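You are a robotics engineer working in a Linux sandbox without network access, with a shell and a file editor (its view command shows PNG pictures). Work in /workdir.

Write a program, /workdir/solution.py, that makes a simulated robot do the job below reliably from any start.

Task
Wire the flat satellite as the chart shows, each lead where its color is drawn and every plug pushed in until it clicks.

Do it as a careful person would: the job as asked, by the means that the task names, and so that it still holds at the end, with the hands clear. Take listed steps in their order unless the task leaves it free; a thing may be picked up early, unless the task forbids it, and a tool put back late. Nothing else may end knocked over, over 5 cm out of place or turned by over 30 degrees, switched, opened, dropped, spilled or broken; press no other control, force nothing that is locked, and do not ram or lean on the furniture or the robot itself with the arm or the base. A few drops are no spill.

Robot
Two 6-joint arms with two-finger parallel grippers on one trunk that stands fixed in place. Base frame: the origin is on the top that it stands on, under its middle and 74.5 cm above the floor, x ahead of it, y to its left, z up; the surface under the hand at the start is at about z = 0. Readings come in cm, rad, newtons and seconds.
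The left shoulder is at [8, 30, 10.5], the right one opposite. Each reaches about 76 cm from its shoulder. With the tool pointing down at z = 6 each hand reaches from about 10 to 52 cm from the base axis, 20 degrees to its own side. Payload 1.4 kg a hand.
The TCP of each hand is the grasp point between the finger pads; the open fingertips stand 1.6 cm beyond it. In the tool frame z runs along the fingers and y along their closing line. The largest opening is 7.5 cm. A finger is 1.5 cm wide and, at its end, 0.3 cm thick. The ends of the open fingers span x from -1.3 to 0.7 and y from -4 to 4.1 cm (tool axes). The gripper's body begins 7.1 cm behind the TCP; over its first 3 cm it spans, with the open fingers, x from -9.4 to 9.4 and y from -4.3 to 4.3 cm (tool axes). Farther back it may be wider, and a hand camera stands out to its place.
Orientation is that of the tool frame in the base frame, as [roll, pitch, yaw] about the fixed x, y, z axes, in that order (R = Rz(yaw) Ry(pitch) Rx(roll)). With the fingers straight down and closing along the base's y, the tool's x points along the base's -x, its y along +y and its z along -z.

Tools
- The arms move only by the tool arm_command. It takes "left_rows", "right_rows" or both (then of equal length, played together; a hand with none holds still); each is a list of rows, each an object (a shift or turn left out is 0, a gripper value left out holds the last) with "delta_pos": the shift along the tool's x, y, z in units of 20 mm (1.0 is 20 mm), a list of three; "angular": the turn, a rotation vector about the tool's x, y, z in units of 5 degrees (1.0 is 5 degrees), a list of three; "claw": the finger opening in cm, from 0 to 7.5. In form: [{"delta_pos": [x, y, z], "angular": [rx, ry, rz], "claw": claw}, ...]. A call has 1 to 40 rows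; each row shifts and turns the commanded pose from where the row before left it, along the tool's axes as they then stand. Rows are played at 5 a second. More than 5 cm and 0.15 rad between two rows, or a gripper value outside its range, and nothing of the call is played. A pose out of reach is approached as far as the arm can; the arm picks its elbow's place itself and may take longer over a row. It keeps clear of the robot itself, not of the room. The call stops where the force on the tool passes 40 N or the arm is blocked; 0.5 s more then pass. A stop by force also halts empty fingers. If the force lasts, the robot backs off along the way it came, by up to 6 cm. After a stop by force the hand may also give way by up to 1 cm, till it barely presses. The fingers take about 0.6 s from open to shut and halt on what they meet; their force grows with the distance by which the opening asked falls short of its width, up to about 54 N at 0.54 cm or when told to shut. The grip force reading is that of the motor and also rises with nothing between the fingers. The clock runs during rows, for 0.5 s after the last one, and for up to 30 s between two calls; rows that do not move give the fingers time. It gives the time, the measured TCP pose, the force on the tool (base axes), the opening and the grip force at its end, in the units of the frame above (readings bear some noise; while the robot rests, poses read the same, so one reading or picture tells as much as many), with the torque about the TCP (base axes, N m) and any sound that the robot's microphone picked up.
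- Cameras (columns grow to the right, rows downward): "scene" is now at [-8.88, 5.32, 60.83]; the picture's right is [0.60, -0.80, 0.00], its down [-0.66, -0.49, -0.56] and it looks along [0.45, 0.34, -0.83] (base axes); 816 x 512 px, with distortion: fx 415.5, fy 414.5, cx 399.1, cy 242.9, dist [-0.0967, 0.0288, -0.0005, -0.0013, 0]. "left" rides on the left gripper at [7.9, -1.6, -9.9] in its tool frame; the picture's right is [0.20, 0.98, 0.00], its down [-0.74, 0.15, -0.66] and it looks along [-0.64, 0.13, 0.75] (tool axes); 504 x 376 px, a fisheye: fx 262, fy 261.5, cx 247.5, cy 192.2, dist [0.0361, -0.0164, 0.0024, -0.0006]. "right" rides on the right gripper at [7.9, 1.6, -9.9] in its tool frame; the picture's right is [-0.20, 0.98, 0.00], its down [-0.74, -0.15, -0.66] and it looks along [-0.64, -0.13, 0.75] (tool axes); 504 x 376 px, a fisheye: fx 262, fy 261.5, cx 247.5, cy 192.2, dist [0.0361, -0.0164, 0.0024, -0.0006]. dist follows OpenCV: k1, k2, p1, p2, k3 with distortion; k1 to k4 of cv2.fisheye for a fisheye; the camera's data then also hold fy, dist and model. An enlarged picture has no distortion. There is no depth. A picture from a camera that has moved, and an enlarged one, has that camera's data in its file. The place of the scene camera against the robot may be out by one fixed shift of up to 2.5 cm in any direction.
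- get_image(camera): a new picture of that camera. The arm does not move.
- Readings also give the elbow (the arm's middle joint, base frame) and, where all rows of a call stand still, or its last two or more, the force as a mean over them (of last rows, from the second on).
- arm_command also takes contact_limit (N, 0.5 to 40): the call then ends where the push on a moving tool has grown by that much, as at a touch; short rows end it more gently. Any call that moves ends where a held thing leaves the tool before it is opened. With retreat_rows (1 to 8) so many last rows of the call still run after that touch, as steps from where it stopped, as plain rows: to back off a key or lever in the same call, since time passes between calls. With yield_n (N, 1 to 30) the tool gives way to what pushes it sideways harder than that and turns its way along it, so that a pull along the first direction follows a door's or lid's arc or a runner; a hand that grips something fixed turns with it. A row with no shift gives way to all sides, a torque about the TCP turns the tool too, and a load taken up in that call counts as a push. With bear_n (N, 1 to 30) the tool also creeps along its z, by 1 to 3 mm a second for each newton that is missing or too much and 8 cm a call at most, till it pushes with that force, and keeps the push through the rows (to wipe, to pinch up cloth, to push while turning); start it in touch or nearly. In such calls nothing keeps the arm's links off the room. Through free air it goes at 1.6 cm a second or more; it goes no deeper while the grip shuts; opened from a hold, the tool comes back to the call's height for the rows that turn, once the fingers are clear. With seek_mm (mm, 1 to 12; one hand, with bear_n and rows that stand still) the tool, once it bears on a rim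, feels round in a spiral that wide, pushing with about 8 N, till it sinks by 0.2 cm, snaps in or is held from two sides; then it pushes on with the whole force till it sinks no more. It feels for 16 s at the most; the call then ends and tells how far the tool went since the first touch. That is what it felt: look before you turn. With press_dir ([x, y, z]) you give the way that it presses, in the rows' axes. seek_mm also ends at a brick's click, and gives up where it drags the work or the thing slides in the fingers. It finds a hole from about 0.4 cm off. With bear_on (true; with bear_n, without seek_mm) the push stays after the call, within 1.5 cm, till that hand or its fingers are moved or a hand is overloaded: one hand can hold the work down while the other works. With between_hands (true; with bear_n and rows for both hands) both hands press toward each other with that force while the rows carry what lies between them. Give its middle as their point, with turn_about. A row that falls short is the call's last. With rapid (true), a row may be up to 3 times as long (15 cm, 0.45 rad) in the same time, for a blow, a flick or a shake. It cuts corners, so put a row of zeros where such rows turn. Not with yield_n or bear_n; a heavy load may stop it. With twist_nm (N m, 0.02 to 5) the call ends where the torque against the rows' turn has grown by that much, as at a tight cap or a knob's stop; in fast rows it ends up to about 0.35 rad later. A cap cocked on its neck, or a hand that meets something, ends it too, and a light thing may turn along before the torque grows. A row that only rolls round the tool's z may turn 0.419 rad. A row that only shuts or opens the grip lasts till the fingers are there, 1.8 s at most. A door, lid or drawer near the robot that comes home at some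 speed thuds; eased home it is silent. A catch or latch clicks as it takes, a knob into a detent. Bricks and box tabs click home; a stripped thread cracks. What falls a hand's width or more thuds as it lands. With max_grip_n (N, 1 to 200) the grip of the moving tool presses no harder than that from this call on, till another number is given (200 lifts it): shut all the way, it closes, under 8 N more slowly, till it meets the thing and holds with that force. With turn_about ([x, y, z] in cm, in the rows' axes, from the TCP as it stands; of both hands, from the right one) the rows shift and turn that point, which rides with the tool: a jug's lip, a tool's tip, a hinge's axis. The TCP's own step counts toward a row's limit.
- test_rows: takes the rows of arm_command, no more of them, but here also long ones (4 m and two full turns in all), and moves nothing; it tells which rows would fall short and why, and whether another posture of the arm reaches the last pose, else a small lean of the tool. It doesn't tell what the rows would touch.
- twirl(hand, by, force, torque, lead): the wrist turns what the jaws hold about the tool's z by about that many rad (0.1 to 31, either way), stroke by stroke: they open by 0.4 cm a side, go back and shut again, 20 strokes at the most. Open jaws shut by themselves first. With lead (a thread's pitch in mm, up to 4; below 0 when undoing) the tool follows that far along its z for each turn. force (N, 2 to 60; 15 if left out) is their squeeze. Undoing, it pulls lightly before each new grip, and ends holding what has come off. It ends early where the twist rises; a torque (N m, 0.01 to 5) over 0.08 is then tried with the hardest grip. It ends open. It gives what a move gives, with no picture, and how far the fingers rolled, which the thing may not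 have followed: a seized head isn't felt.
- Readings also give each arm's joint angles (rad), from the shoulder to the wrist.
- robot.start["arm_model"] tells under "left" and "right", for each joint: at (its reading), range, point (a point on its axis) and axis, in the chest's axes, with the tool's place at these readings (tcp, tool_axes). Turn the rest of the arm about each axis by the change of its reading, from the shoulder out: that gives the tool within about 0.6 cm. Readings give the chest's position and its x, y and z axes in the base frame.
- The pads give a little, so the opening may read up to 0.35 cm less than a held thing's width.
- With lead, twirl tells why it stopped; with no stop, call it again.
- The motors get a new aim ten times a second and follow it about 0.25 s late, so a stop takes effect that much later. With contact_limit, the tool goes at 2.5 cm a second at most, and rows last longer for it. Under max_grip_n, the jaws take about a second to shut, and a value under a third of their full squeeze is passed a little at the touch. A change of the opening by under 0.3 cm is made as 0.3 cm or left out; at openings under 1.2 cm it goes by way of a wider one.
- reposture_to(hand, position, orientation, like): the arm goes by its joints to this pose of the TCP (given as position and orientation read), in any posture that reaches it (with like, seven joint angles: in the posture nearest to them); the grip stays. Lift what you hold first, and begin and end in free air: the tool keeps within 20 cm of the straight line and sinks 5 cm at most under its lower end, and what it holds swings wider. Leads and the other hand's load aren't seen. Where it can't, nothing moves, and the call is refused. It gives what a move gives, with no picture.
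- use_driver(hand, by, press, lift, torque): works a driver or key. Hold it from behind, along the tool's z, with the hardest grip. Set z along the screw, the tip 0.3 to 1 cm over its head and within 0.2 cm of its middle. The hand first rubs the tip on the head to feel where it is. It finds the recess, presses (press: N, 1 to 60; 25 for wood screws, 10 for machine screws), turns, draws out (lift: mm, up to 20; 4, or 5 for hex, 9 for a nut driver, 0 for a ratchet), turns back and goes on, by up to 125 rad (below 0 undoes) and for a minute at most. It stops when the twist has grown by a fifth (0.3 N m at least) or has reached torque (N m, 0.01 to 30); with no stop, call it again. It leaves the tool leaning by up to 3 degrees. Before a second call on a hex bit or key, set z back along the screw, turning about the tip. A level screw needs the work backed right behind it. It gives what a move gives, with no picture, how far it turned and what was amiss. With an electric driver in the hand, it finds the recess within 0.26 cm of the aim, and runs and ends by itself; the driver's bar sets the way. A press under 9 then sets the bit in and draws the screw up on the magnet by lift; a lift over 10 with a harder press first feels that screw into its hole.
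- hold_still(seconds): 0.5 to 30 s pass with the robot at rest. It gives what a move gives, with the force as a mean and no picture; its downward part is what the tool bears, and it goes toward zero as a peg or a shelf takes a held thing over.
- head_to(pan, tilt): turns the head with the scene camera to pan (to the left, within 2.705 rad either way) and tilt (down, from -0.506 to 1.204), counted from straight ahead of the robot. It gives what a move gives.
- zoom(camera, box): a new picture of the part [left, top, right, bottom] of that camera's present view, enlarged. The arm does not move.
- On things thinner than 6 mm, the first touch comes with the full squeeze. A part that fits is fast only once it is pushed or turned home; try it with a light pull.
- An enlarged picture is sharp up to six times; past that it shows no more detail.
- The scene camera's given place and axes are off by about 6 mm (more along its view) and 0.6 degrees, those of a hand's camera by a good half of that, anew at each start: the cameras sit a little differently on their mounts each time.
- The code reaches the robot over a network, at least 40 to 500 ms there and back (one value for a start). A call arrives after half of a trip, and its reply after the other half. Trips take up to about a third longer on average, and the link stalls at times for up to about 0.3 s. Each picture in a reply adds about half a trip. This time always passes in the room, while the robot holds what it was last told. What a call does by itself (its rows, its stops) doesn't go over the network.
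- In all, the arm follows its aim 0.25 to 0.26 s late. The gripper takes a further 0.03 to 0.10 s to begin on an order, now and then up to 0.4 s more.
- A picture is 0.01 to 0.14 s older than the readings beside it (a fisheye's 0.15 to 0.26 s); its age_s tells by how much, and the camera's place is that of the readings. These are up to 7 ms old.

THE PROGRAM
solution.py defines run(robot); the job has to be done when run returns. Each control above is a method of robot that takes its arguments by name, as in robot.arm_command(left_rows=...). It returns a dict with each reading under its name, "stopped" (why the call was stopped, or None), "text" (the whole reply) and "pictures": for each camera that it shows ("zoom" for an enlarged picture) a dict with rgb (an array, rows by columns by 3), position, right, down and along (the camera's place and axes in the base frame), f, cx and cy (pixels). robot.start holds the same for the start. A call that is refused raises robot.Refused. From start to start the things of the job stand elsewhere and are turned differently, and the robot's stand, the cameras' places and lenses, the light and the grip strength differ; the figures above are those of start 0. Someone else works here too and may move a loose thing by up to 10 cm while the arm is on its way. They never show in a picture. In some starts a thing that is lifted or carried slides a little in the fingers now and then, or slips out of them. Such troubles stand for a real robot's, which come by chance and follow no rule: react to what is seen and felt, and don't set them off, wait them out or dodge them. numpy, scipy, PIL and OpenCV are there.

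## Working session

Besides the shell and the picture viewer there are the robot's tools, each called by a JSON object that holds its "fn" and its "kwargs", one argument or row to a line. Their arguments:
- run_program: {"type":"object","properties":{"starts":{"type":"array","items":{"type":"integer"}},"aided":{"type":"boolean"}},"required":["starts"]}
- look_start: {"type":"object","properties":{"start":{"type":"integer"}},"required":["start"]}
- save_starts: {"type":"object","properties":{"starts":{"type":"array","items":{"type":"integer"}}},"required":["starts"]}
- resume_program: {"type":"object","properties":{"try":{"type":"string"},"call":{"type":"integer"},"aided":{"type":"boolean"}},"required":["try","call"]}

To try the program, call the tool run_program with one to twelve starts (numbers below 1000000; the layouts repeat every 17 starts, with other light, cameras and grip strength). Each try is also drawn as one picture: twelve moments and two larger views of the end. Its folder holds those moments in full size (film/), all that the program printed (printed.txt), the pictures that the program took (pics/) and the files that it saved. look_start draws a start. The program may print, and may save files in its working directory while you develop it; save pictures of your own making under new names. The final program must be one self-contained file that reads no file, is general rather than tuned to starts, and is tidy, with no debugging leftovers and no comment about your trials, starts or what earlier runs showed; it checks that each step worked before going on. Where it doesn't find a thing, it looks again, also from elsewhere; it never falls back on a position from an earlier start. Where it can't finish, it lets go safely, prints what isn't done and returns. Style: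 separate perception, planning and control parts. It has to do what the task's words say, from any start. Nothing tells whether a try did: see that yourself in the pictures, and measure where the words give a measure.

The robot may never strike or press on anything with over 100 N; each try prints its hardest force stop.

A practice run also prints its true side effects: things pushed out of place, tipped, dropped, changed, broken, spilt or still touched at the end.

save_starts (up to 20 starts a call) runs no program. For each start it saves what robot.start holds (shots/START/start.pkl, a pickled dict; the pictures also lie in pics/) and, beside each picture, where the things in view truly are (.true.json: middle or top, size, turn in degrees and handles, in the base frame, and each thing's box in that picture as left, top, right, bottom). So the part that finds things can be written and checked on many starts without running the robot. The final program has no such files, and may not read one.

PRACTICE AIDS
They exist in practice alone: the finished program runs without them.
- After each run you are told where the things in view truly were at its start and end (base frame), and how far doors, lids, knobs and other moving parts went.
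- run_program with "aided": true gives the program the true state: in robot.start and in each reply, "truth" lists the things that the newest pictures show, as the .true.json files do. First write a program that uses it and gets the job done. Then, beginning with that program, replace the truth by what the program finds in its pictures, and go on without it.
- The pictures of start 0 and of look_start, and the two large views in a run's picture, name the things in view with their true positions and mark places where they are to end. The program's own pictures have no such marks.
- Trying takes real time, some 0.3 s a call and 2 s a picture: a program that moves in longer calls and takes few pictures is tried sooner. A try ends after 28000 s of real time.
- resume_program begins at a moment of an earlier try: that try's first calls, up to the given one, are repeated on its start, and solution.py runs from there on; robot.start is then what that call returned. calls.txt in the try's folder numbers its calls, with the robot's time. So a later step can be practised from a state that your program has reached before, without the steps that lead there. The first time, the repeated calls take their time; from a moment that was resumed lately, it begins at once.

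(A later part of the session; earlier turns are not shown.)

```bash
cd /workdir; ls; wc -l src/*.py; cat build.py; cat src/a_geometry.py
```

```text
build.py
dev
exp_probe.py
mont.py
pics
pm.py
runs
shots
solution.py
src
src_016
start0
v
  169 src/a_geometry.py
  495 src/b_perception.py
  263 src/c_planning.py
  161 src/d_control.py
  425 src/e_job.py
   79 src/z_debug.py
 1592 total
import glob,sys,re
src=''.join(open(f).read() for f in sorted(glob.glob('/workdir/src/[a-y]_*.py')))
if sys.argv[1:]==['final']:
    src=''.join(l for l in src.splitlines(True) if not l.lstrip().startswith('note('))
else:
    dbg=open('/workdir/src/z_debug.py').read()
    for a in sys.argv[1:]:
        k,v=a.split('=',1)
        if k=='RESUME':
            r,c=v.split(':'); v=repr(glob.glob(f'/workdir/runs/{r}*')[0]+f'/ck{c}.pkl')
        dbg=dbg.replace(f'{k} = None',f'{k} = {v}',1)
    src+=dbg
compile(src,'solution.py','exec'); open('/workdir/solution.py','w').write(src)
"""Wires the flat satellite as its chart shows.

Each plug is picked up lying, tipped upright against the side of a box, steered over its socket by the
hand camera and pushed in until it clicks. Lengths are in cm, angles in rad, forces in N.
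"""
import copy
import itertools

import cv2
import numpy as np
from scipy.optimize import least_squares
from scipy.spatial.transform import Rotation

# ======================================================================================================
# The things of the job, and geometry
# ======================================================================================================

# Board frame: origin in the COMPUTER LINK socket on the lids, x to the back, y to the left.
# The sockets are listed as the chart draws them: back row, then front row, each from left to right.
SOCKETS = {
    'POWER BAT': (11.6, 15.5), 'POWER A': (11.6, 10.5), 'POWER B': (11.6, 5.5),
    'RADIO POWER': (11.6, -4.2), 'RADIO LINK': (11.6, -9.8), 'BATTERY OUT': (0, 14),
    'COMPUTER POWER': (0, 5), 'COMPUTER LINK': (0, 0), 'COMPUTER SUN': (0, -5), 'SENSOR OUT': (0, -13.5)}
BOXES = {
    'POWER': (6.6, 14.0, 2.8, 18.2), 'RADIO': (6.6, 14.0, -13.0, -1.0), 'BATTERY': (-5.0, 2.4, 9.8, 18.2),
    'COMPUTER': (-5.0, 2.4, -7.7, 7.7), 'SENSOR': (-5.0, 2.4, -17.0, -10.0)}
LID_COLORS = {'POWER': (190, 125, 35), 'RADIO': (200, 200, 205), 'BATTERY': (40, 130, 135),
              'COMPUTER': (45, 45, 48), 'SENSOR': (110, 112, 120)}
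LID_Z, RING_RADIUS = 3.6, 1.05
BOARD_AREA = (-7.0, 16.0, -19.0, 20.0)
CHART_FOOT, CHART_LEAN, CHART_HEIGHT, CHART_HALF_WIDTH = 16.0, 0.6, 27.0, 22.0

# Plug frame: origin in the middle of the colored body, z toward the pin.
BODY_R, BODY_END, PIN_R, PIN_END = 0.74, 1.3, 0.395, 2.3
RELIEF_R, RELIEF_END = (0.43, 0.29), -2.3
# Hue range in degrees and least saturation of each lead color.
HUES = {'red': (-14, 10.5, 0.45), 'orange': (11, 25, 0.45), 'yellow': (38, 60, 0.45),
        'green': (112, 160, 0.33), 'blue': (203, 235, 0.42)}

# One finger near its end, in the tool frame; y counts outward from its pad.
FINGER = np.array([[0.6, 0, 1.6], [-0.5, 0, 1.6], [-2.7, 0, -1], [0.6, 0, -1],
                   [0.6, 0.24, 1.6], [-0.5, 0.24, 1.6], [-2.7, 0.8, -1], [0.6, 0.75, -1]])
UP = np.array([0.0, 0.0, 1.0])
DOWN = np.diag([-1.0, 1.0, -1.0])


def unit(v):
    return np.asarray(v, float) / np.linalg.norm(v)


def rotv(v):
    return cv2.Rodrigues(np.asarray(v, float))[0]


def rvec(R):
    return Rotation.from_matrix(R).as_rotvec()


def Rx(a):
    return rotv([a, 0, 0])


def Ry(a):
    return rotv([0, a, 0])


def Rz(a):
    return rotv([0, 0, a])


def heading(v):
    return np.arctan2(v[1], v[0])


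def wrap(angle):
    return (angle + np.pi) % (2 * np.pi) - np.pi


class Pose:
    """A frame; `a @ b` takes a pose or points given in it to the outer frame."""

    def __init__(self, p, R=np.eye(3)):
        self.p, self.R = np.array(p, float), np.array(R, float)

    def __matmul__(self, other):
        if isinstance(other, Pose):
            return Pose(self.p + self.R @ other.p, self.R @ other.R)
        return np.asarray(other, float) @ self.R.T + self.p

    def inv(self):
        return Pose(-self.R.T @ self.p, self.R.T)

    def moved(self, shift):
        return Pose(self.p + shift, self.R)

    def toward(self, other, share):
        return Pose(self.p + share * (other.p - self.p), self.R @ rotv(share * rvec(self.R.T @ other.R)))

    def apart(self, other):
        """Distance and angle to another pose."""
        return np.linalg.norm(self.p - other.p), np.linalg.norm(rvec(self.R.T @ other.R))


def plug_pose(middle, yaw, rise=0.0):
    """A plug whose pin points along the yaw, and above the level by the rise."""
    return Pose(middle, Rz(yaw) @ Ry(np.pi / 2 - rise))


def underside(plug):
    """Height of a plug's lowest point."""
    rise = plug.R[2, 2]
    rims = ((PIN_END, PIN_R), (BODY_END, BODY_R), (-BODY_END, BODY_R))
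    return plug.p[2] + min(z * rise - radius * np.sqrt(1 - rise ** 2) for z, radius in rims)


def socket_point(name, height=0.0):
    return np.array([*SOCKETS[name], height])


class Kinematics:
    """One arm, from the robot's own model of it. A joint truly stands at its reading plus its offset."""
    JOINTS = [0, 1, 3, 4, 5, 6]

    def __init__(self, model, chest):
        self.at, self.range, axes, points = (np.array(model[key])[self.JOINTS] for key in ('at', 'range', 'axis', 'point'))
        self.axes, self.points = axes / np.linalg.norm(axes, axis=1, keepdims=True), points + chest
        self.tool = Pose(np.add(model['tcp'], chest), Rotation.from_matrix(np.transpose(model['tool_axes'])).as_matrix())
        base, shoulder, elbow, bend, side, roll = self.points
        wrist = side + self.axes[4] * ((roll - side) @ self.axes[4])
        self.sign, self.base = np.sign(self.axes[0, 2]), base[:2]
        self.shoulder = np.array([np.linalg.norm((shoulder - base)[:2]), shoulder[2]])
        self.lengths = np.linalg.norm([elbow - shoulder, bend - elbow, wrist - bend], axis=1)
        forearm = (bend - elbow) @ Rz(self.sign * self.at[0])
        self.crook = self.at[1] + self.at[2] - np.arctan2(forearm[0], forearm[2])
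        self.wrist = self.tool.inv() @ wrist
        self.offsets = np.zeros(6)

    def pose(self, joints):
        pose = self.tool
        for point, axis, angle in zip(self.points[::-1], self.axes[::-1], (joints - self.at)[::-1]):
            turn = rotv(axis * angle)
            pose = Pose(point - turn @ point, turn) @ pose
        return pose

    def joints(self, pose):
        """Joint angles for a tool pose, limits aside; NaN where it is too far."""
        wrist = pose @ self.wrist
        azimuth = heading(wrist[:2] - self.base)
        R = Rz(-azimuth) @ pose.R
        pitch, side = np.arctan2(R[0, 2], R[2, 2]) % (2 * np.pi), np.arcsin(np.clip(R[1, 2], -1, 1))
        roll = heading((Ry(pitch - np.pi) @ Rx(side) @ DOWN).T @ R[:, 0])
        upper, fore, link = self.lengths
        out, up = [np.linalg.norm(wrist[:2] - self.base), wrist[2]] - self.shoulder - link * np.array([np.sin(pitch), np.cos(pitch)])
        cosine = (out ** 2 + up ** 2 - upper ** 2 - fore ** 2) / (2 * upper * fore)
        bend = np.arccos(cosine) if abs(cosine) < 0.98 else np.nan
        shoulder = np.arctan2(out, up) - np.arctan2(fore * np.sin(bend), upper + fore * np.cos(bend))
        elbow = bend + self.crook
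        return np.array([self.sign * azimuth, shoulder, elbow, pitch - shoulder - elbow, np.pi / 2 - self.sign * side, self.sign * roll])

    def margin(self, joints):
        """How far the true joints are from their nearest limit."""
        low, high = self.range.T + self.offsets
        return np.nan_to_num(np.min([joints - low, high - joints]), nan=-1.0)

    def upper_arm(self, joints):
        """Shoulder and elbow."""
        out, up = self.shoulder[:, None] + np.outer([np.sin(joints[1]), np.cos(joints[1])], [0, self.lengths[0]])
        azimuth = self.sign * joints[0]
        return np.c_[self.base + np.outer(out, [np.cos(azimuth), np.sin(azimuth)]), up]
```

```bash
cd /workdir; cat src/c_planning.py
```

```text
# ======================================================================================================
# Planning
# ======================================================================================================

OPEN, PICK_OPENING, PLUG_OPENING = 7.5, 2.7, 1.4
PIVOT = np.array([0.0, 0.0, -1.0])  # the point that a lightly held plug turns about, in the plug frame
PINCH = np.array([-0.15, 0.0, 0.8])  # where that point is to lie between the pads, in the tool frame
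WORK_LEAN = 0.31  # the hand leans by this much when the plug in it is upright
LEAD_REACH = 25.0  # how far one plug of a lead may be taken from the other
TIPPING_WALLS = [(np.array([x, y, 0.0]), yaw) for x, y, yaw in (
    (-3.0, 18.2, np.pi / 2), (8.4, 18.2, np.pi / 2), (-3.0, -17.0, -np.pi / 2), (8.4, -13.0, -np.pi / 2),
    (-5.0, 12.0, np.pi), (-5.0, -12.0, np.pi), (2.4, -15.3, 0.0))]


def box_distance(points, low, high):
    beyond = np.maximum(np.subtract(low, points), np.subtract(points, high))
    return np.linalg.norm(np.maximum(beyond, 0), axis=-1) + np.minimum(beyond.max(-1), 0)


def rod_distance(points, a, b):
    along = np.subtract(b, a)
    share = np.clip((points - a) @ along / (along @ along), 0, 1)
    return np.linalg.norm(points - a - np.multiply.outer(share, along), axis=-1)


class Room:
    """What stands on the table: the board, the chart, the robot's columns and the plugs already in."""

    def __init__(self, board):
        self.board, self.chart_aside, self.seated = board, 0.0, {}

    def chart_distance(self, points):
        local = chart_pose(self.board, self.chart_aside).inv() @ points
        return box_distance(local, [0, -CHART_HALF_WIDTH, -20], [CHART_HEIGHT / np.cos(CHART_LEAN), CHART_HALF_WIDTH, 0.5])

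    def box_distance(self, points):
        local = self.board.inv() @ points
        return np.min([box_distance(local, [x0, y0, -LID_Z], [x1, y1, 0]) for x0, x1, y0, y1 in BOXES.values()], axis=0)

    def stalks(self, height):
        """Foot and top of each seated plug with the first piece of its cable."""
        return [self.board @ [socket_point(name), socket_point(name, height)] for name in self.seated]

    def distance(self, points):
        """From these points to the nearest hard thing."""
        rods = [([0, 0, 0], [0, 0, 60], 3.3), ([0, 0, -4], [0, 0, -1], 6.3), ([6, 30, 0], [6, 30, 12], 4.6), ([6, -30, 0], [6, -30, 12], 4.6)]
        rods += [(foot, top, BODY_R) for foot, top in self.stalks(3.0)]
        return min(self.chart_distance(points).min(), self.box_distance(points).min(),
                   *(rod_distance(points, a, b).min() - radius for a, b, radius in rods))

    def crowding(self, points):
        """How much these points get among the cables that rise from the seated plugs."""
        return sum(max(0.0, 1 - rod_distance(points, foot, top).min() / 4.0) for foot, top in self.stalks(9.0))

    def resting_point(self, eye, ray):
        """Where on this line of sight the middle of a lying plug would be; None if no plug can lie there."""
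        if ray[2] > -0.2:
            return None
        high, low = (eye + ray * (z + BODY_R - eye[2]) / ray[2] for z in (LID_Z, 0))
        if self.box_distance(high) < BODY_R + 0.01:
            return high
        in_range = -8 < low[0] < 62 and -36 < low[1] < 78
        return low if in_range and self.chart_distance(np.linspace(eye, low, 40)).min() > -1 else None

    def anchor(self, color):
        """Top of this lead's plug that is already in, if one is."""
        return next((self.board @ socket_point(name, 3.6) for name, seated in self.seated.items() if seated == color), None)


def hand_points(kin, opening):
    """Points all over the fingers, the body, the wrist and the camera of a hand, in the tool frame."""
    fingers = [(x, side * (opening / 2 + out), z)
               for z, back, thick in ((1.6, -0.5, 0.3), (0.3, -1.6, 0.55), (-1, -2.7, 0.8), (-2.5, -5, 1.2), (-4, -7.5, 1.6), (-5.3, -9.7, 2))
               for x in np.linspace(back, 0.6, 2 + int(-back / 1.3)) for side in (-1, 1) for out in (0, thick)]
    body = itertools.product(np.linspace(-9.4, 0.6, 6), np.linspace(-4.3, 4.3, 5), (-7.1, -10.1))
    wrist = itertools.product((-7.9, -0.9), (-3, 3), (-13, -16, -19, -22, -25))
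    camera = itertools.product((6.8, 8.7, 10.4), 1.6 * kin.sign + np.array([-1.9, 0, 1.9]), (-9.4, -11, -12.8))
    return np.array([*fingers, *body, *wrist, *camera])


def hand_gap(kin, room, joints, points):
    """Room around these points of the hand, with the arm at these joints."""
    points = kin.pose(joints) @ points
    right_side = points[:, 1].min() + (24 if kin.base[1] > 0 else 36)
    return min(room.distance(points), right_side, rod_distance(points, *kin.upper_arm(joints)).min() - 3.6)


def clearance(kin, room, joints, points):
    """The same, but negative where the joints are near their limits."""
    return hand_gap(kin, room, joints, points) if kin.margin(joints) > 0.05 else -1.0


def leaning(yaw, lean, side=0.0):
    """Tool axes for fingers that point down and, by the lean, along the yaw; the camera is on the other side."""
    return Rz(yaw) @ Ry(-lean) @ Rx(side) @ DOWN


def near_joints(kin, pose):
    """Joints that put the tool at this place, leaning outward as little as the arm needs; None if none do."""
    across = np.cross(unit([*(pose.p[:2] - kin.base), 0]), UP)
    for lean in np.arange(0, 1.0, 0.04):
        joints = kin.joints(Pose(pose.p, rotv(lean * across) @ pose.R))
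        joints[5] = np.clip(joints[5], *(kin.range[5] + kin.offsets[5] + [0.09, -0.09]))
        if kin.margin(joints) > 0.08:
            return joints
    return None


def plan_route(kin, room, start, goal, opening, anchor=None):
    """Joints to pass through from the start to the goal: up, across and down, with as much room as needed."""
    points, best = hand_points(kin, opening), (-np.inf, None)

    def rise(joints, height):
        pose = kin.pose(joints)
        steps = [near_joints(kin, pose.moved(lift * UP)) for lift in np.linspace(0, height - pose.p[2], 4)[1:] if lift > 0.2]
        return [joints] + [step for step in steps if step is not None]

    for height in (13.0, 17.0, 21.0):
        up, down = rise(start, height), rise(goal, height)[::-1]
        a, b = up[-1], down[0]
        for via in ([], [np.r_[a[0], b[1:]]], [np.r_[b[0], a[1:]]]):
            legs = [a, *via, b]
            samples = np.concatenate([np.linspace(p, q, 8) for p, q in zip(legs, legs[1:])])
            gap = min(hand_gap(kin, room, joints, points) for joints in samples)
            if anchor is not None:
                spans = [np.linalg.norm(kin.pose(joints).p - anchor) for joints in samples]
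                gap = min(gap, max(LEAD_REACH + 6, spans[0] + 2.1, spans[-1] + 2.1) - max(spans))
            if gap > 2.0:
                return up[1:] + via + down
            if gap > best[0]:
                best = (gap, up[1:] + via + down)
    return best[1] if best[0] > min(0.1, *(hand_gap(kin, room, joints, points) for joints in (start, goal))) - 0.1 else None


def plan_lookout(kin, room, point, height=17.0, back=11.0, turn=0.0):
    """Joints from which the hand camera sees this point; None if there are none."""
    azimuth, out = heading(point[:2] - kin.base), np.linalg.norm(point[:2] - kin.base)
    for radius in sorted(np.arange(15.0, 52.0), key=lambda radius: abs(radius - out + back))[:14]:
        place = np.r_[kin.base + radius * np.array([np.cos(azimuth), np.sin(azimuth)]), height]
        joints = near_joints(kin, Pose(place, leaning(azimuth + turn, 0.1)))
        if joints is not None and clearance(kin, room, joints, hand_points(kin, OPEN)) > 2.5:
            return joints
    return None


class Grasp:
    """A way to take a lying plug. It is `direct` if the plug can then be tipped upright and plugged in."""

    def __init__(self, plug, forward, lean, turn, side):
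        self.plug, self.style, self.direct = plug, (forward, lean, turn, side), forward and lean < 0.2
        self.cost = 10 * (not self.direct) + 3 * abs(lean + 0.2 * forward) + 4 * abs(turn) + 5 * abs(side)

    def tool(self):
        forward, lean, turn, side = self.style
        R = leaning(heading(self.plug.R[:, 2]) + np.pi * forward + turn, lean, side)
        pose = Pose(self.plug @ (PIVOT * forward) - R @ PINCH, R)
        lowest = min((pose @ finger_corners(PLUG_OPENING, k))[:, 2].min() for k in (-1, 1))
        return pose.moved(max(0.0, underside(self.plug) - lowest) * UP)

    def hover(self, kin):
        """Joints from which the hand camera has a close look at the plug."""
        return near_joints(kin, self.tool() @ Pose([0, 0, -4.5]))

    def fits(self, kin, room):
        points, hover = hand_points(kin, PICK_OPENING), self.hover(kin)
        return (hover is not None and clearance(kin, room, kin.joints(self.tool()), points) > 0.0
                and clearance(kin, room, hover, points) > 0.5)


def plan_grasp(kin, room, plug):
    """The best way for this arm to take the plug; None if there is none."""
    styles = itertools.product((True, False), (-0.5, -0.35, -0.2, -0.1, 0, 0.15, 0.3, 0.45, 0.6), (0, -0.17, 0.17, -0.33, 0.33),
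                               (0, -0.18, 0.18, -0.35, 0.35))
    for grasp in sorted((Grasp(plug, *style) for style in styles), key=lambda grasp: grasp.cost):
        if kin.margin(kin.joints(grasp.tool())) > 0.07 and grasp.fits(kin, room):
            return grasp
    return None


def plan_laying(kin, worker, room, held, start, others, anchor):
    """Tool pose in which this arm lays its plug down where the working arm can take it directly; None if there is none.
    `held` is the plug's pose in the tool frame, `start` the place where it lay."""
    spots = [room.board @ [x, y, BODY_R - LID_Z] for x in np.arange(-14, 20, 3.0) for y in np.arange(-34, 37, 3.0)]
    spots = [spot for spot in spots if room.distance(spot[None]) > 4.5 and all(np.linalg.norm(spot - other.p) > 5 for other in others)
             and (anchor is None or np.linalg.norm(spot - anchor) < LEAD_REACH - 3)]

    def cost(plug):
        inward = heading(worker.base - plug.p[:2])
        yaw = heading(plug.R[:, 2])
        return (np.linalg.norm(plug.p - start.p) / 10 + 0.6 * abs(wrap(yaw - heading(start.R[:, 2]))) + 1.2 * abs(wrap(yaw - inward))
                + abs(np.linalg.norm(plug.p[:2] - worker.base) - 28) / 8)

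    axis = held.R[:, 2]
    forward, points = axis[0] > 0, hand_points(kin, PICK_OPENING)
    level = np.arctan2(-axis[2], axis[0]) if forward else np.arctan2(axis[2], -axis[0])
    for plug in sorted((plug_pose(spot, yaw) for spot in spots for yaw in np.arange(0, 2 * np.pi, 0.3)), key=cost):
        taking = worker.joints(Grasp(plug, True, 0, 0, 0).tool())
        if abs(taking[5]) > 1.5 or clearance(worker, room, taking, hand_points(worker, PICK_OPENING)) < 1.5:
            continue
        for tilt in (0, 0.2, -0.2, 0.4, -0.4, 0.8, 1.2):
            R = leaning(heading(plug.R[:, 2]) + np.pi * forward, np.clip(level + tilt, -0.6, 0.6))
            pose = Pose(plug.p - R @ held.p, R)
            low = min((pose @ points)[:, 2].min(), (pose @ held @ np.outer([-2, 2], UP))[:, 2].min() - 0.5)
            pose = pose.moved((0.2 - low) * UP)
            if clearance(kin, room, kin.joints(pose), points) > 1.0 and near_joints(kin, pose.moved(4 * UP)) is not None:
                return pose
    return None


def plug_angle(held):
    """Angle from the fingers to the held plug's pin, toward the camera's side."""
    return np.arctan2(held.R[0, 2], held.R[2, 2])


class Tipping:
    """The plug, held lightly, turns about the grip while its pin rests against the side of a box and the hand arcs over it."""
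    LENGTH, DEPTH = 3.15, 1.25  # from the grip to the tip, and from the lid down to the tip

    def __init__(self, board, wall, held):
        point, yaw = wall
        self.wall, self.angle = board @ Pose(point, Rz(yaw)), plug_angle(held)
        self.pinch = held @ [0, 0, PIN_END - self.LENGTH]
        self.first_lean = np.clip(self.angle - 1.0, WORK_LEAN, 0.62)

    def tool(self, share, gap=0.0):
        """Tool pose when this share of the turn is made, at a gap from the wall."""
        slant = (self.angle - self.first_lean) * (1 - share)
        out = max(self.LENGTH * np.sin(slant) + PIN_R * np.cos(slant), (self.LENGTH - 1) * np.sin(slant) + BODY_R * np.cos(slant))
        up = self.LENGTH * np.cos(slant) - self.DEPTH - PIN_R * np.sin(slant)
        R = self.wall.R @ leaning(0, self.first_lean + (WORK_LEAN - self.first_lean) * share)
        return Pose(self.wall @ [out + gap, 0, up] - R @ self.pinch, R)


def plan_tipping(kin, room, held, near, anchor):
    """The wall at which the held plug is best tipped upright; None if there is none."""
    points, choices = hand_points(kin, PLUG_OPENING), []
    for wall in TIPPING_WALLS:
        tipping = Tipping(room.board, wall, held)
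        poses = [tipping.tool(0, 1.0).moved(3 * UP), tipping.tool(0, 1.0), tipping.tool(1)]
        if (min(clearance(kin, room, kin.joints(pose), points) for pose in poses) > -0.2
                and (anchor is None or np.linalg.norm(poses[0].p - anchor) < LEAD_REACH + 3)):
            choices.append((np.linalg.norm(poses[0].p - near) / 15 + 2 * sum(room.crowding(pose @ points) for pose in poses[1:]), wall))
    return min(choices, key=lambda choice: choice[0])[1] if choices else None


def over_socket(board, socket, held, yaw, height):
    """Tool pose that holds the plug upright, its tip at this height over the socket."""
    return board @ Pose(socket_point(socket, height + PIN_END), leaning(yaw, 0)) @ held.inv()


def plan_insertions(kin, room, held, socket):
    """The yaws against the board at which the held plug can be put into the socket, best first."""
    points, choices = hand_points(kin, PICK_OPENING), []
    sight = np.linspace([7.9, 1.6 * kin.sign, -9.9], [0, 0, 3], 10)
    for yaw in np.arange(-np.pi, np.pi, np.pi / 18):
        poses = [over_socket(room.board, socket, held, yaw, height) for height in (2.0, -1.0)]
        joints = [kin.joints(pose) for pose in poses]
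        if min(kin.margin(q) for q in joints) > 0.12 and min(clearance(kin, room, q, points) for q in joints) > 0.3:
            crowding = 2 * room.crowding(poses[0] @ sight) + room.crowding(poses[1] @ points)
            choices.append((crowding + 0.5 * joints[1][5] ** 2 + 0.3 * yaw ** 2, yaw))
    return [yaw for _, yaw in sorted(choices)]
```

```bash
cd /workdir; cat src/d_control.py src/z_debug.py
```

```text
# ======================================================================================================
# Control
# ======================================================================================================

FULL_GRIP, LIGHT_GRIP = 200, 4


class Setback(Exception):
    """A step did not work."""


class Link:
    """The robot with its latest readings."""

    def __init__(self, robot):
        self.robot, self.readings = robot, dict(robot.start)

    def call(self, control, **arguments):
        try:
            reply = getattr(self.robot, control)(**arguments)
        except self.robot.Refused as refusal:
            raise Setback(f'{control} was refused: {refusal}') from None
        self.readings.update(reply)
        return reply

    def picture(self, camera):
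        return View(self.call('get_image', camera=camera)['pictures'][camera])

    def zoom(self, camera, view, point, half_height):
        """Enlarged picture round a point, for a camera that stands as in the view."""
        half = half_height * view.size / view.size[1]
        middle = np.clip(view.project(point), half, view.size - half)
        box = [int(round(edge)) for edge in (*(middle - half), *(middle + half))]
        return View(self.call('zoom', camera=camera, box=box)['pictures']['zoom'])


class Head:
    """The scene camera."""

    def __init__(self, link):
        self.link, self.shift = link, np.zeros(3)

    def true(self, view):
        return view.at(view.pose.moved(self.shift))

    def look_at(self, point):
        sight = point - np.array([-8.0, 3.0, 60.0])
        tilt = np.arctan2(-sight[2], np.linalg.norm(sight[:2]))
        self.link.call('head_to', pan=float(heading(sight)), tilt=float(min(tilt, 1.2)))
        return self.true(self.link.picture('scene'))

    def zoom(self, view, point, half_height):
        return self.true(self.link.zoom('scene', view, point, half_height))


class Arm:
    """One arm with its hand and camera. Poses and joints are the true ones, as far as they are known."""
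    CREEP = np.array([0.02, 0.012, 0.02, 0.02, 0.03, 0.035])  # more than each joint's play from friction

    def __init__(self, link, side):
        self.link, self.side = link, side
        self.kin = Kinematics(link.readings['arm_model'][side], np.array(link.readings['chest position']))
        self.aim = self.kin.joints(self.read_pose())
        self.camera = View(link.readings['pictures'][side]).within(self.read_pose())
        self.mount, self.sights = np.zeros(3), []

    def reading(self, name):
        return self.link.readings[f'{self.side}_{name}']

    def read_pose(self):
        return Pose(self.reading('position'), Rotation.from_euler('xyz', self.reading('orientation')).as_matrix())

    def joints(self):
        joints = self.kin.joints(self.read_pose())
        return np.where(np.isnan(joints), np.array(self.reading('joint angles'))[Kinematics.JOINTS], joints) + self.kin.offsets

    def tool(self):
        return self.kin.pose(self.joints())

    def lag(self):
        """How far the command leads the joints."""
        return self.aim + self.kin.offsets - self.joints()

    def holds_plug(self):
        return 1.1 < self.reading('width') < 1.65

    def in_tool(self, view):
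        return view.within(self.read_pose() @ Pose(self.mount))

    def picture(self):
        """A picture from the hand, in the tool frame."""
        return self.in_tool(self.link.picture(self.side))

    def close_up(self, point=(0, 0, 2.0)):
        """An enlarged picture round a point near the fingertips, in the tool frame."""
        return self.in_tool(self.link.zoom(self.side, self.camera, point, 70))

    def command(self, rows, **options):
        reply = self.link.call('arm_command', **{f'{self.side}_rows': rows}, **options)
        if reply['stopped']:
            self.aim = self.joints() - self.kin.offsets
            raise Setback(f"the {self.side} arm stopped: {reply['stopped']}")
        return reply.get('heard') or ''

    def move(self, path, step=3.5, opening=None):
        """Commands the joints through the path, easing in and out, by about `step` cm a row; gives what was heard."""
        if any(joints is None or np.isnan(joints).any() for joints in path):
            raise Setback('a pose is out of reach')
        corners = [self.aim, *(joints - self.kin.offsets for joints in path)]
        fine = np.concatenate([np.linspace(a, b, 6, endpoint=False) for a, b in zip(corners, corners[1:])] + [corners[-1:]])
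        poses = [self.kin.pose(joints) for joints in fine]
        way = np.cumsum([0] + [max(np.divide(a.apart(b), (step, min(0.06 * step, 0.125)))) + 1e-9 for a, b in zip(poses, poses[1:])])
        count = int(np.ceil(way[-1] + 1.0))
        strides = np.minimum(1, 0.5 * np.minimum(np.arange(count) + 1, count - np.arange(count)))
        marks = np.r_[0, np.cumsum(strides) * way[-1] / strides.sum(), way[-1]]
        stops = np.array([np.interp(marks, way, angles) for angles in fine.T]).T
        poses, rows, heard = [self.kin.pose(joints) for joints in stops], [], ''
        for a, b in zip(poses, poses[1:]):
            change = a.inv() @ b
            rows.append({'delta_pos': (change.p / 2).tolist(), 'angular': (np.degrees(rvec(change.R)) / 5).tolist()})
        if opening is not None:
            rows[0]['claw'] = opening
        for first in range(0, len(rows), 40):
            heard += self.command(rows[first:first + 40])
            self.aim = stops[min(first + 40, len(rows))]
        note('move', self)
        return heard

    def shift(self, by, step=1.5):
        """Shifts the commanded pose; gives what was heard."""
        pose = self.kin.pose(self.aim + self.kin.offsets)
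        return self.move([self.kin.joints(pose.moved(share * np.asarray(by))) for share in (0.5, 1)], step)

    def follow(self, poses, step):
        """Takes the tool through the poses, leading the joints by as much as they trail now."""
        lead = np.clip(self.lag(), -0.12, 0.12)
        self.move([self.kin.joints(pose) + lead for pose in poses], step)

    def steer(self, pose, tolerance, tries=3, step=1.5):
        """Brings the tool to the pose by its readings."""
        for _ in range(tries):
            self.follow([pose], step)
            if self.tool().apart(pose)[0] < tolerance:
                break

    def creep(self, pose, lead):
        """Comes down on the pose with every joint moving one way, so that friction holds each back by the same
        amount each time; `lead` makes up for that."""
        joints = self.kin.joints(pose)
        above = self.kin.joints(pose.moved(0.8 * UP)) - joints
        ways = np.where([0, 1, 1, 1, 0, 0], np.sign(above), -1)
        self.move([joints + lead + above + ways * self.CREEP, joints + lead], step=0.5)
        return joints - self.joints()

    def grip(self, force):
        self.command([{'claw': 0.0}] * 5, max_grip_n=force)

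    def open(self, opening):
        self.command([{'claw': opening}] * 3, max_grip_n=FULL_GRIP)


# ---------------------------------------------------------------- development logging
import pickle, time, traceback, os
np.set_printoptions(precision=2, suppress=True, linewidth=250)
DBG = {'calls': 0, 'link': None, 'truth': [], 'moves': [], 'job': None, 't0': time.time()}
RESUME = None
STOP_AFTER = None
MAX_REAL = None
MAX_BEGINS = None
class Done(Exception): pass
def _pack(o):
    if isinstance(o, Link): return ('@link',)
    if type(o).__name__ in globals() and isinstance(globals()[type(o).__name__], type) and hasattr(o, '__dict__'): return ('@obj', type(o).__name__, _pack(o.__dict__))
    if isinstance(o, dict): return {k: _pack(v) for k, v in o.items()}
    if isinstance(o, (list, tuple)): return type(o)(_pack(v) for v in o)
    return o
def _unpack(o, link):
    if isinstance(o, tuple) and o and isinstance(o[0], str) and o[0] == '@link': return link
    if isinstance(o, tuple) and o and isinstance(o[0], str) and o[0] == '@obj':
        x = object.__new__(globals()[o[1]]); x.__dict__.update(_unpack(o[2], link)); return x
    if isinstance(o, dict): return {k: _unpack(v, link) for k, v in o.items()}
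    if isinstance(o, (list, tuple)): return type(o)(_unpack(v, link) for v in o)
    return o
def _true(color, near):
    ts = [t for t in DBG['truth'] if t['name'] == color + ' plug']
    return min(ts, key=lambda t: np.linalg.norm(np.array(t['centre']) - near)) if ts else None
def _ts(color, near):
    t = _true(color, near)
    return f" TRUE {t['centre']} yaw {t['yaw']-90:.0f} tilt {t['tilt']}" if t else ''
def note(kind, *a):
    t = f"{DBG['link'].readings['time_s']:.0f}s #{DBG['calls']}"
    if kind == 'move':
        arm = a[0]; DBG['moves'].append((arm.side, arm.aim.copy(), arm.joints() - arm.kin.offsets)); return
    if kind == 'begin':
        pickle.dump((_pack(a[2]), DBG['calls'], {k: v for k, v in DBG['link'].readings.items() if k != 'pictures'}), open(f"ck{DBG['calls']}.pkl", 'wb')); pickle.dump(DBG['moves'], open('moves.pkl', 'wb'))
        print(t, '=========', a[0], a[1], 'real %.0f' % (time.time() - DBG['t0']), flush=True)
        DBG['begins'] = DBG.get('begins', 0) + 1
        if MAX_REAL and time.time() - DBG['t0'] > MAX_REAL or MAX_BEGINS and DBG['begins'] > MAX_BEGINS + len(a[2].room.seated): raise Done
        if STOP_AFTER is not None and len(a[2].room.seated) >= STOP_AFTER: raise Done
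    elif kind == 'sight':
        arm, board, spots = a; B = board and arm.tool() @ board; G = DBG['job'].room.board
        print(t, 'sight', spots, *((B @ (G.inv() @ arm.tool().p) - arm.tool().p, np.degrees(rvec(B.R @ G.R.T))) if B else ()))
    elif kind in ('hand sees', 'head sees'):
        print(t, kind, a[0], *[f"{p.p} yaw {np.degrees(heading(p.R[:, 2])):.0f} s{s:.2f}" + _ts(a[0], p.p) + ';' for p, s in a[1]], '' if a[1] else [x['centre'] for x in DBG['truth'] if x['name'] == a[0] + ' plug'])
    elif kind == 'down': print(t, 'down err', a[0].tool().p - a[1].p, 'held', a[2].p, 'th %.0f' % np.degrees(plug_angle(a[2])), 'F', a[0].reading('force'))
    elif kind == 'refine': print(t, 'refine', a[1].p, 'd', a[1].p - a[2].p, 'yaw %.0f rise %.0f' % (np.degrees(heading(a[1].R[:, 2])), np.degrees(np.arcsin(a[1].R[2, 2]))), a[3], _ts(a[0], a[1].p))
    elif kind == 'held':
        W = a[3].tool() @ a[1]
        print(t, 'held', a[1].p, 'th %.1f' % np.degrees(plug_angle(a[1])), a[2], 'w', a[3].reading('width'), 'at', W.p, 'tilt %.0f' % np.degrees(np.arccos(-W.R[2, 2])) + _ts(a[0], W.p))
    elif kind == 'tip': print(t, ' tip err', a[0].tool().p - a[1].p, 'lag', np.degrees(a[0].lag()).round(1), 'w', a[0].reading('width'))
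    elif kind == 'push': print(t, ' push', a[0], 'F', a[1], a[2])
    elif kind in ('before push', 'missed'):
        print(t, kind, _ts(a[0], a[2].tool().p))
    else: print(t, kind, *a)
_call = Link.call
def _logged(self, control, **arguments):
    DBG['calls'] += 1; DBG['link'] = self
    reply = _call(self, control, **arguments)
    if reply.get('truth'): DBG['truth'] = reply['truth']
    if reply.get('heard') and 'snap' not in reply['heard']: print('   heard', reply['heard'])
    extra = [l for l in reply['text'].split('\n') if control == 'arm_command' and not l.startswith(('left_', 'right_', 'chest', 'head', 'time_s', 'heard')) and 'joints allow' not in l and 'stops so far' not in l]
    if extra: print('   #%d' % DBG['calls'], extra)
    return reply
Link.call = _logged
_init = Job.__init__
def _job(self, robot):
    _init(self, robot); DBG['job'] = self; DBG['link'] = self.link
Job.__init__ = _job
_run = run
def run(robot):
    try:
        if RESUME:
            link = Link(robot); state, DBG['calls'], old = pickle.load(open(RESUME, 'rb')); link.readings = {**old, **link.readings}
            job = DBG['job'] = _unpack(state, link); DBG['link'] = link; job.wire()
        else: _run(robot)
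    except Done: pass
    except Exception: traceback.print_exc(); print(traceback.format_exc())
    print('\n' * 3 + 'END seated', len(DBG['job'].room.seated), 'real %.0f' % (time.time() - DBG['t0']))
```

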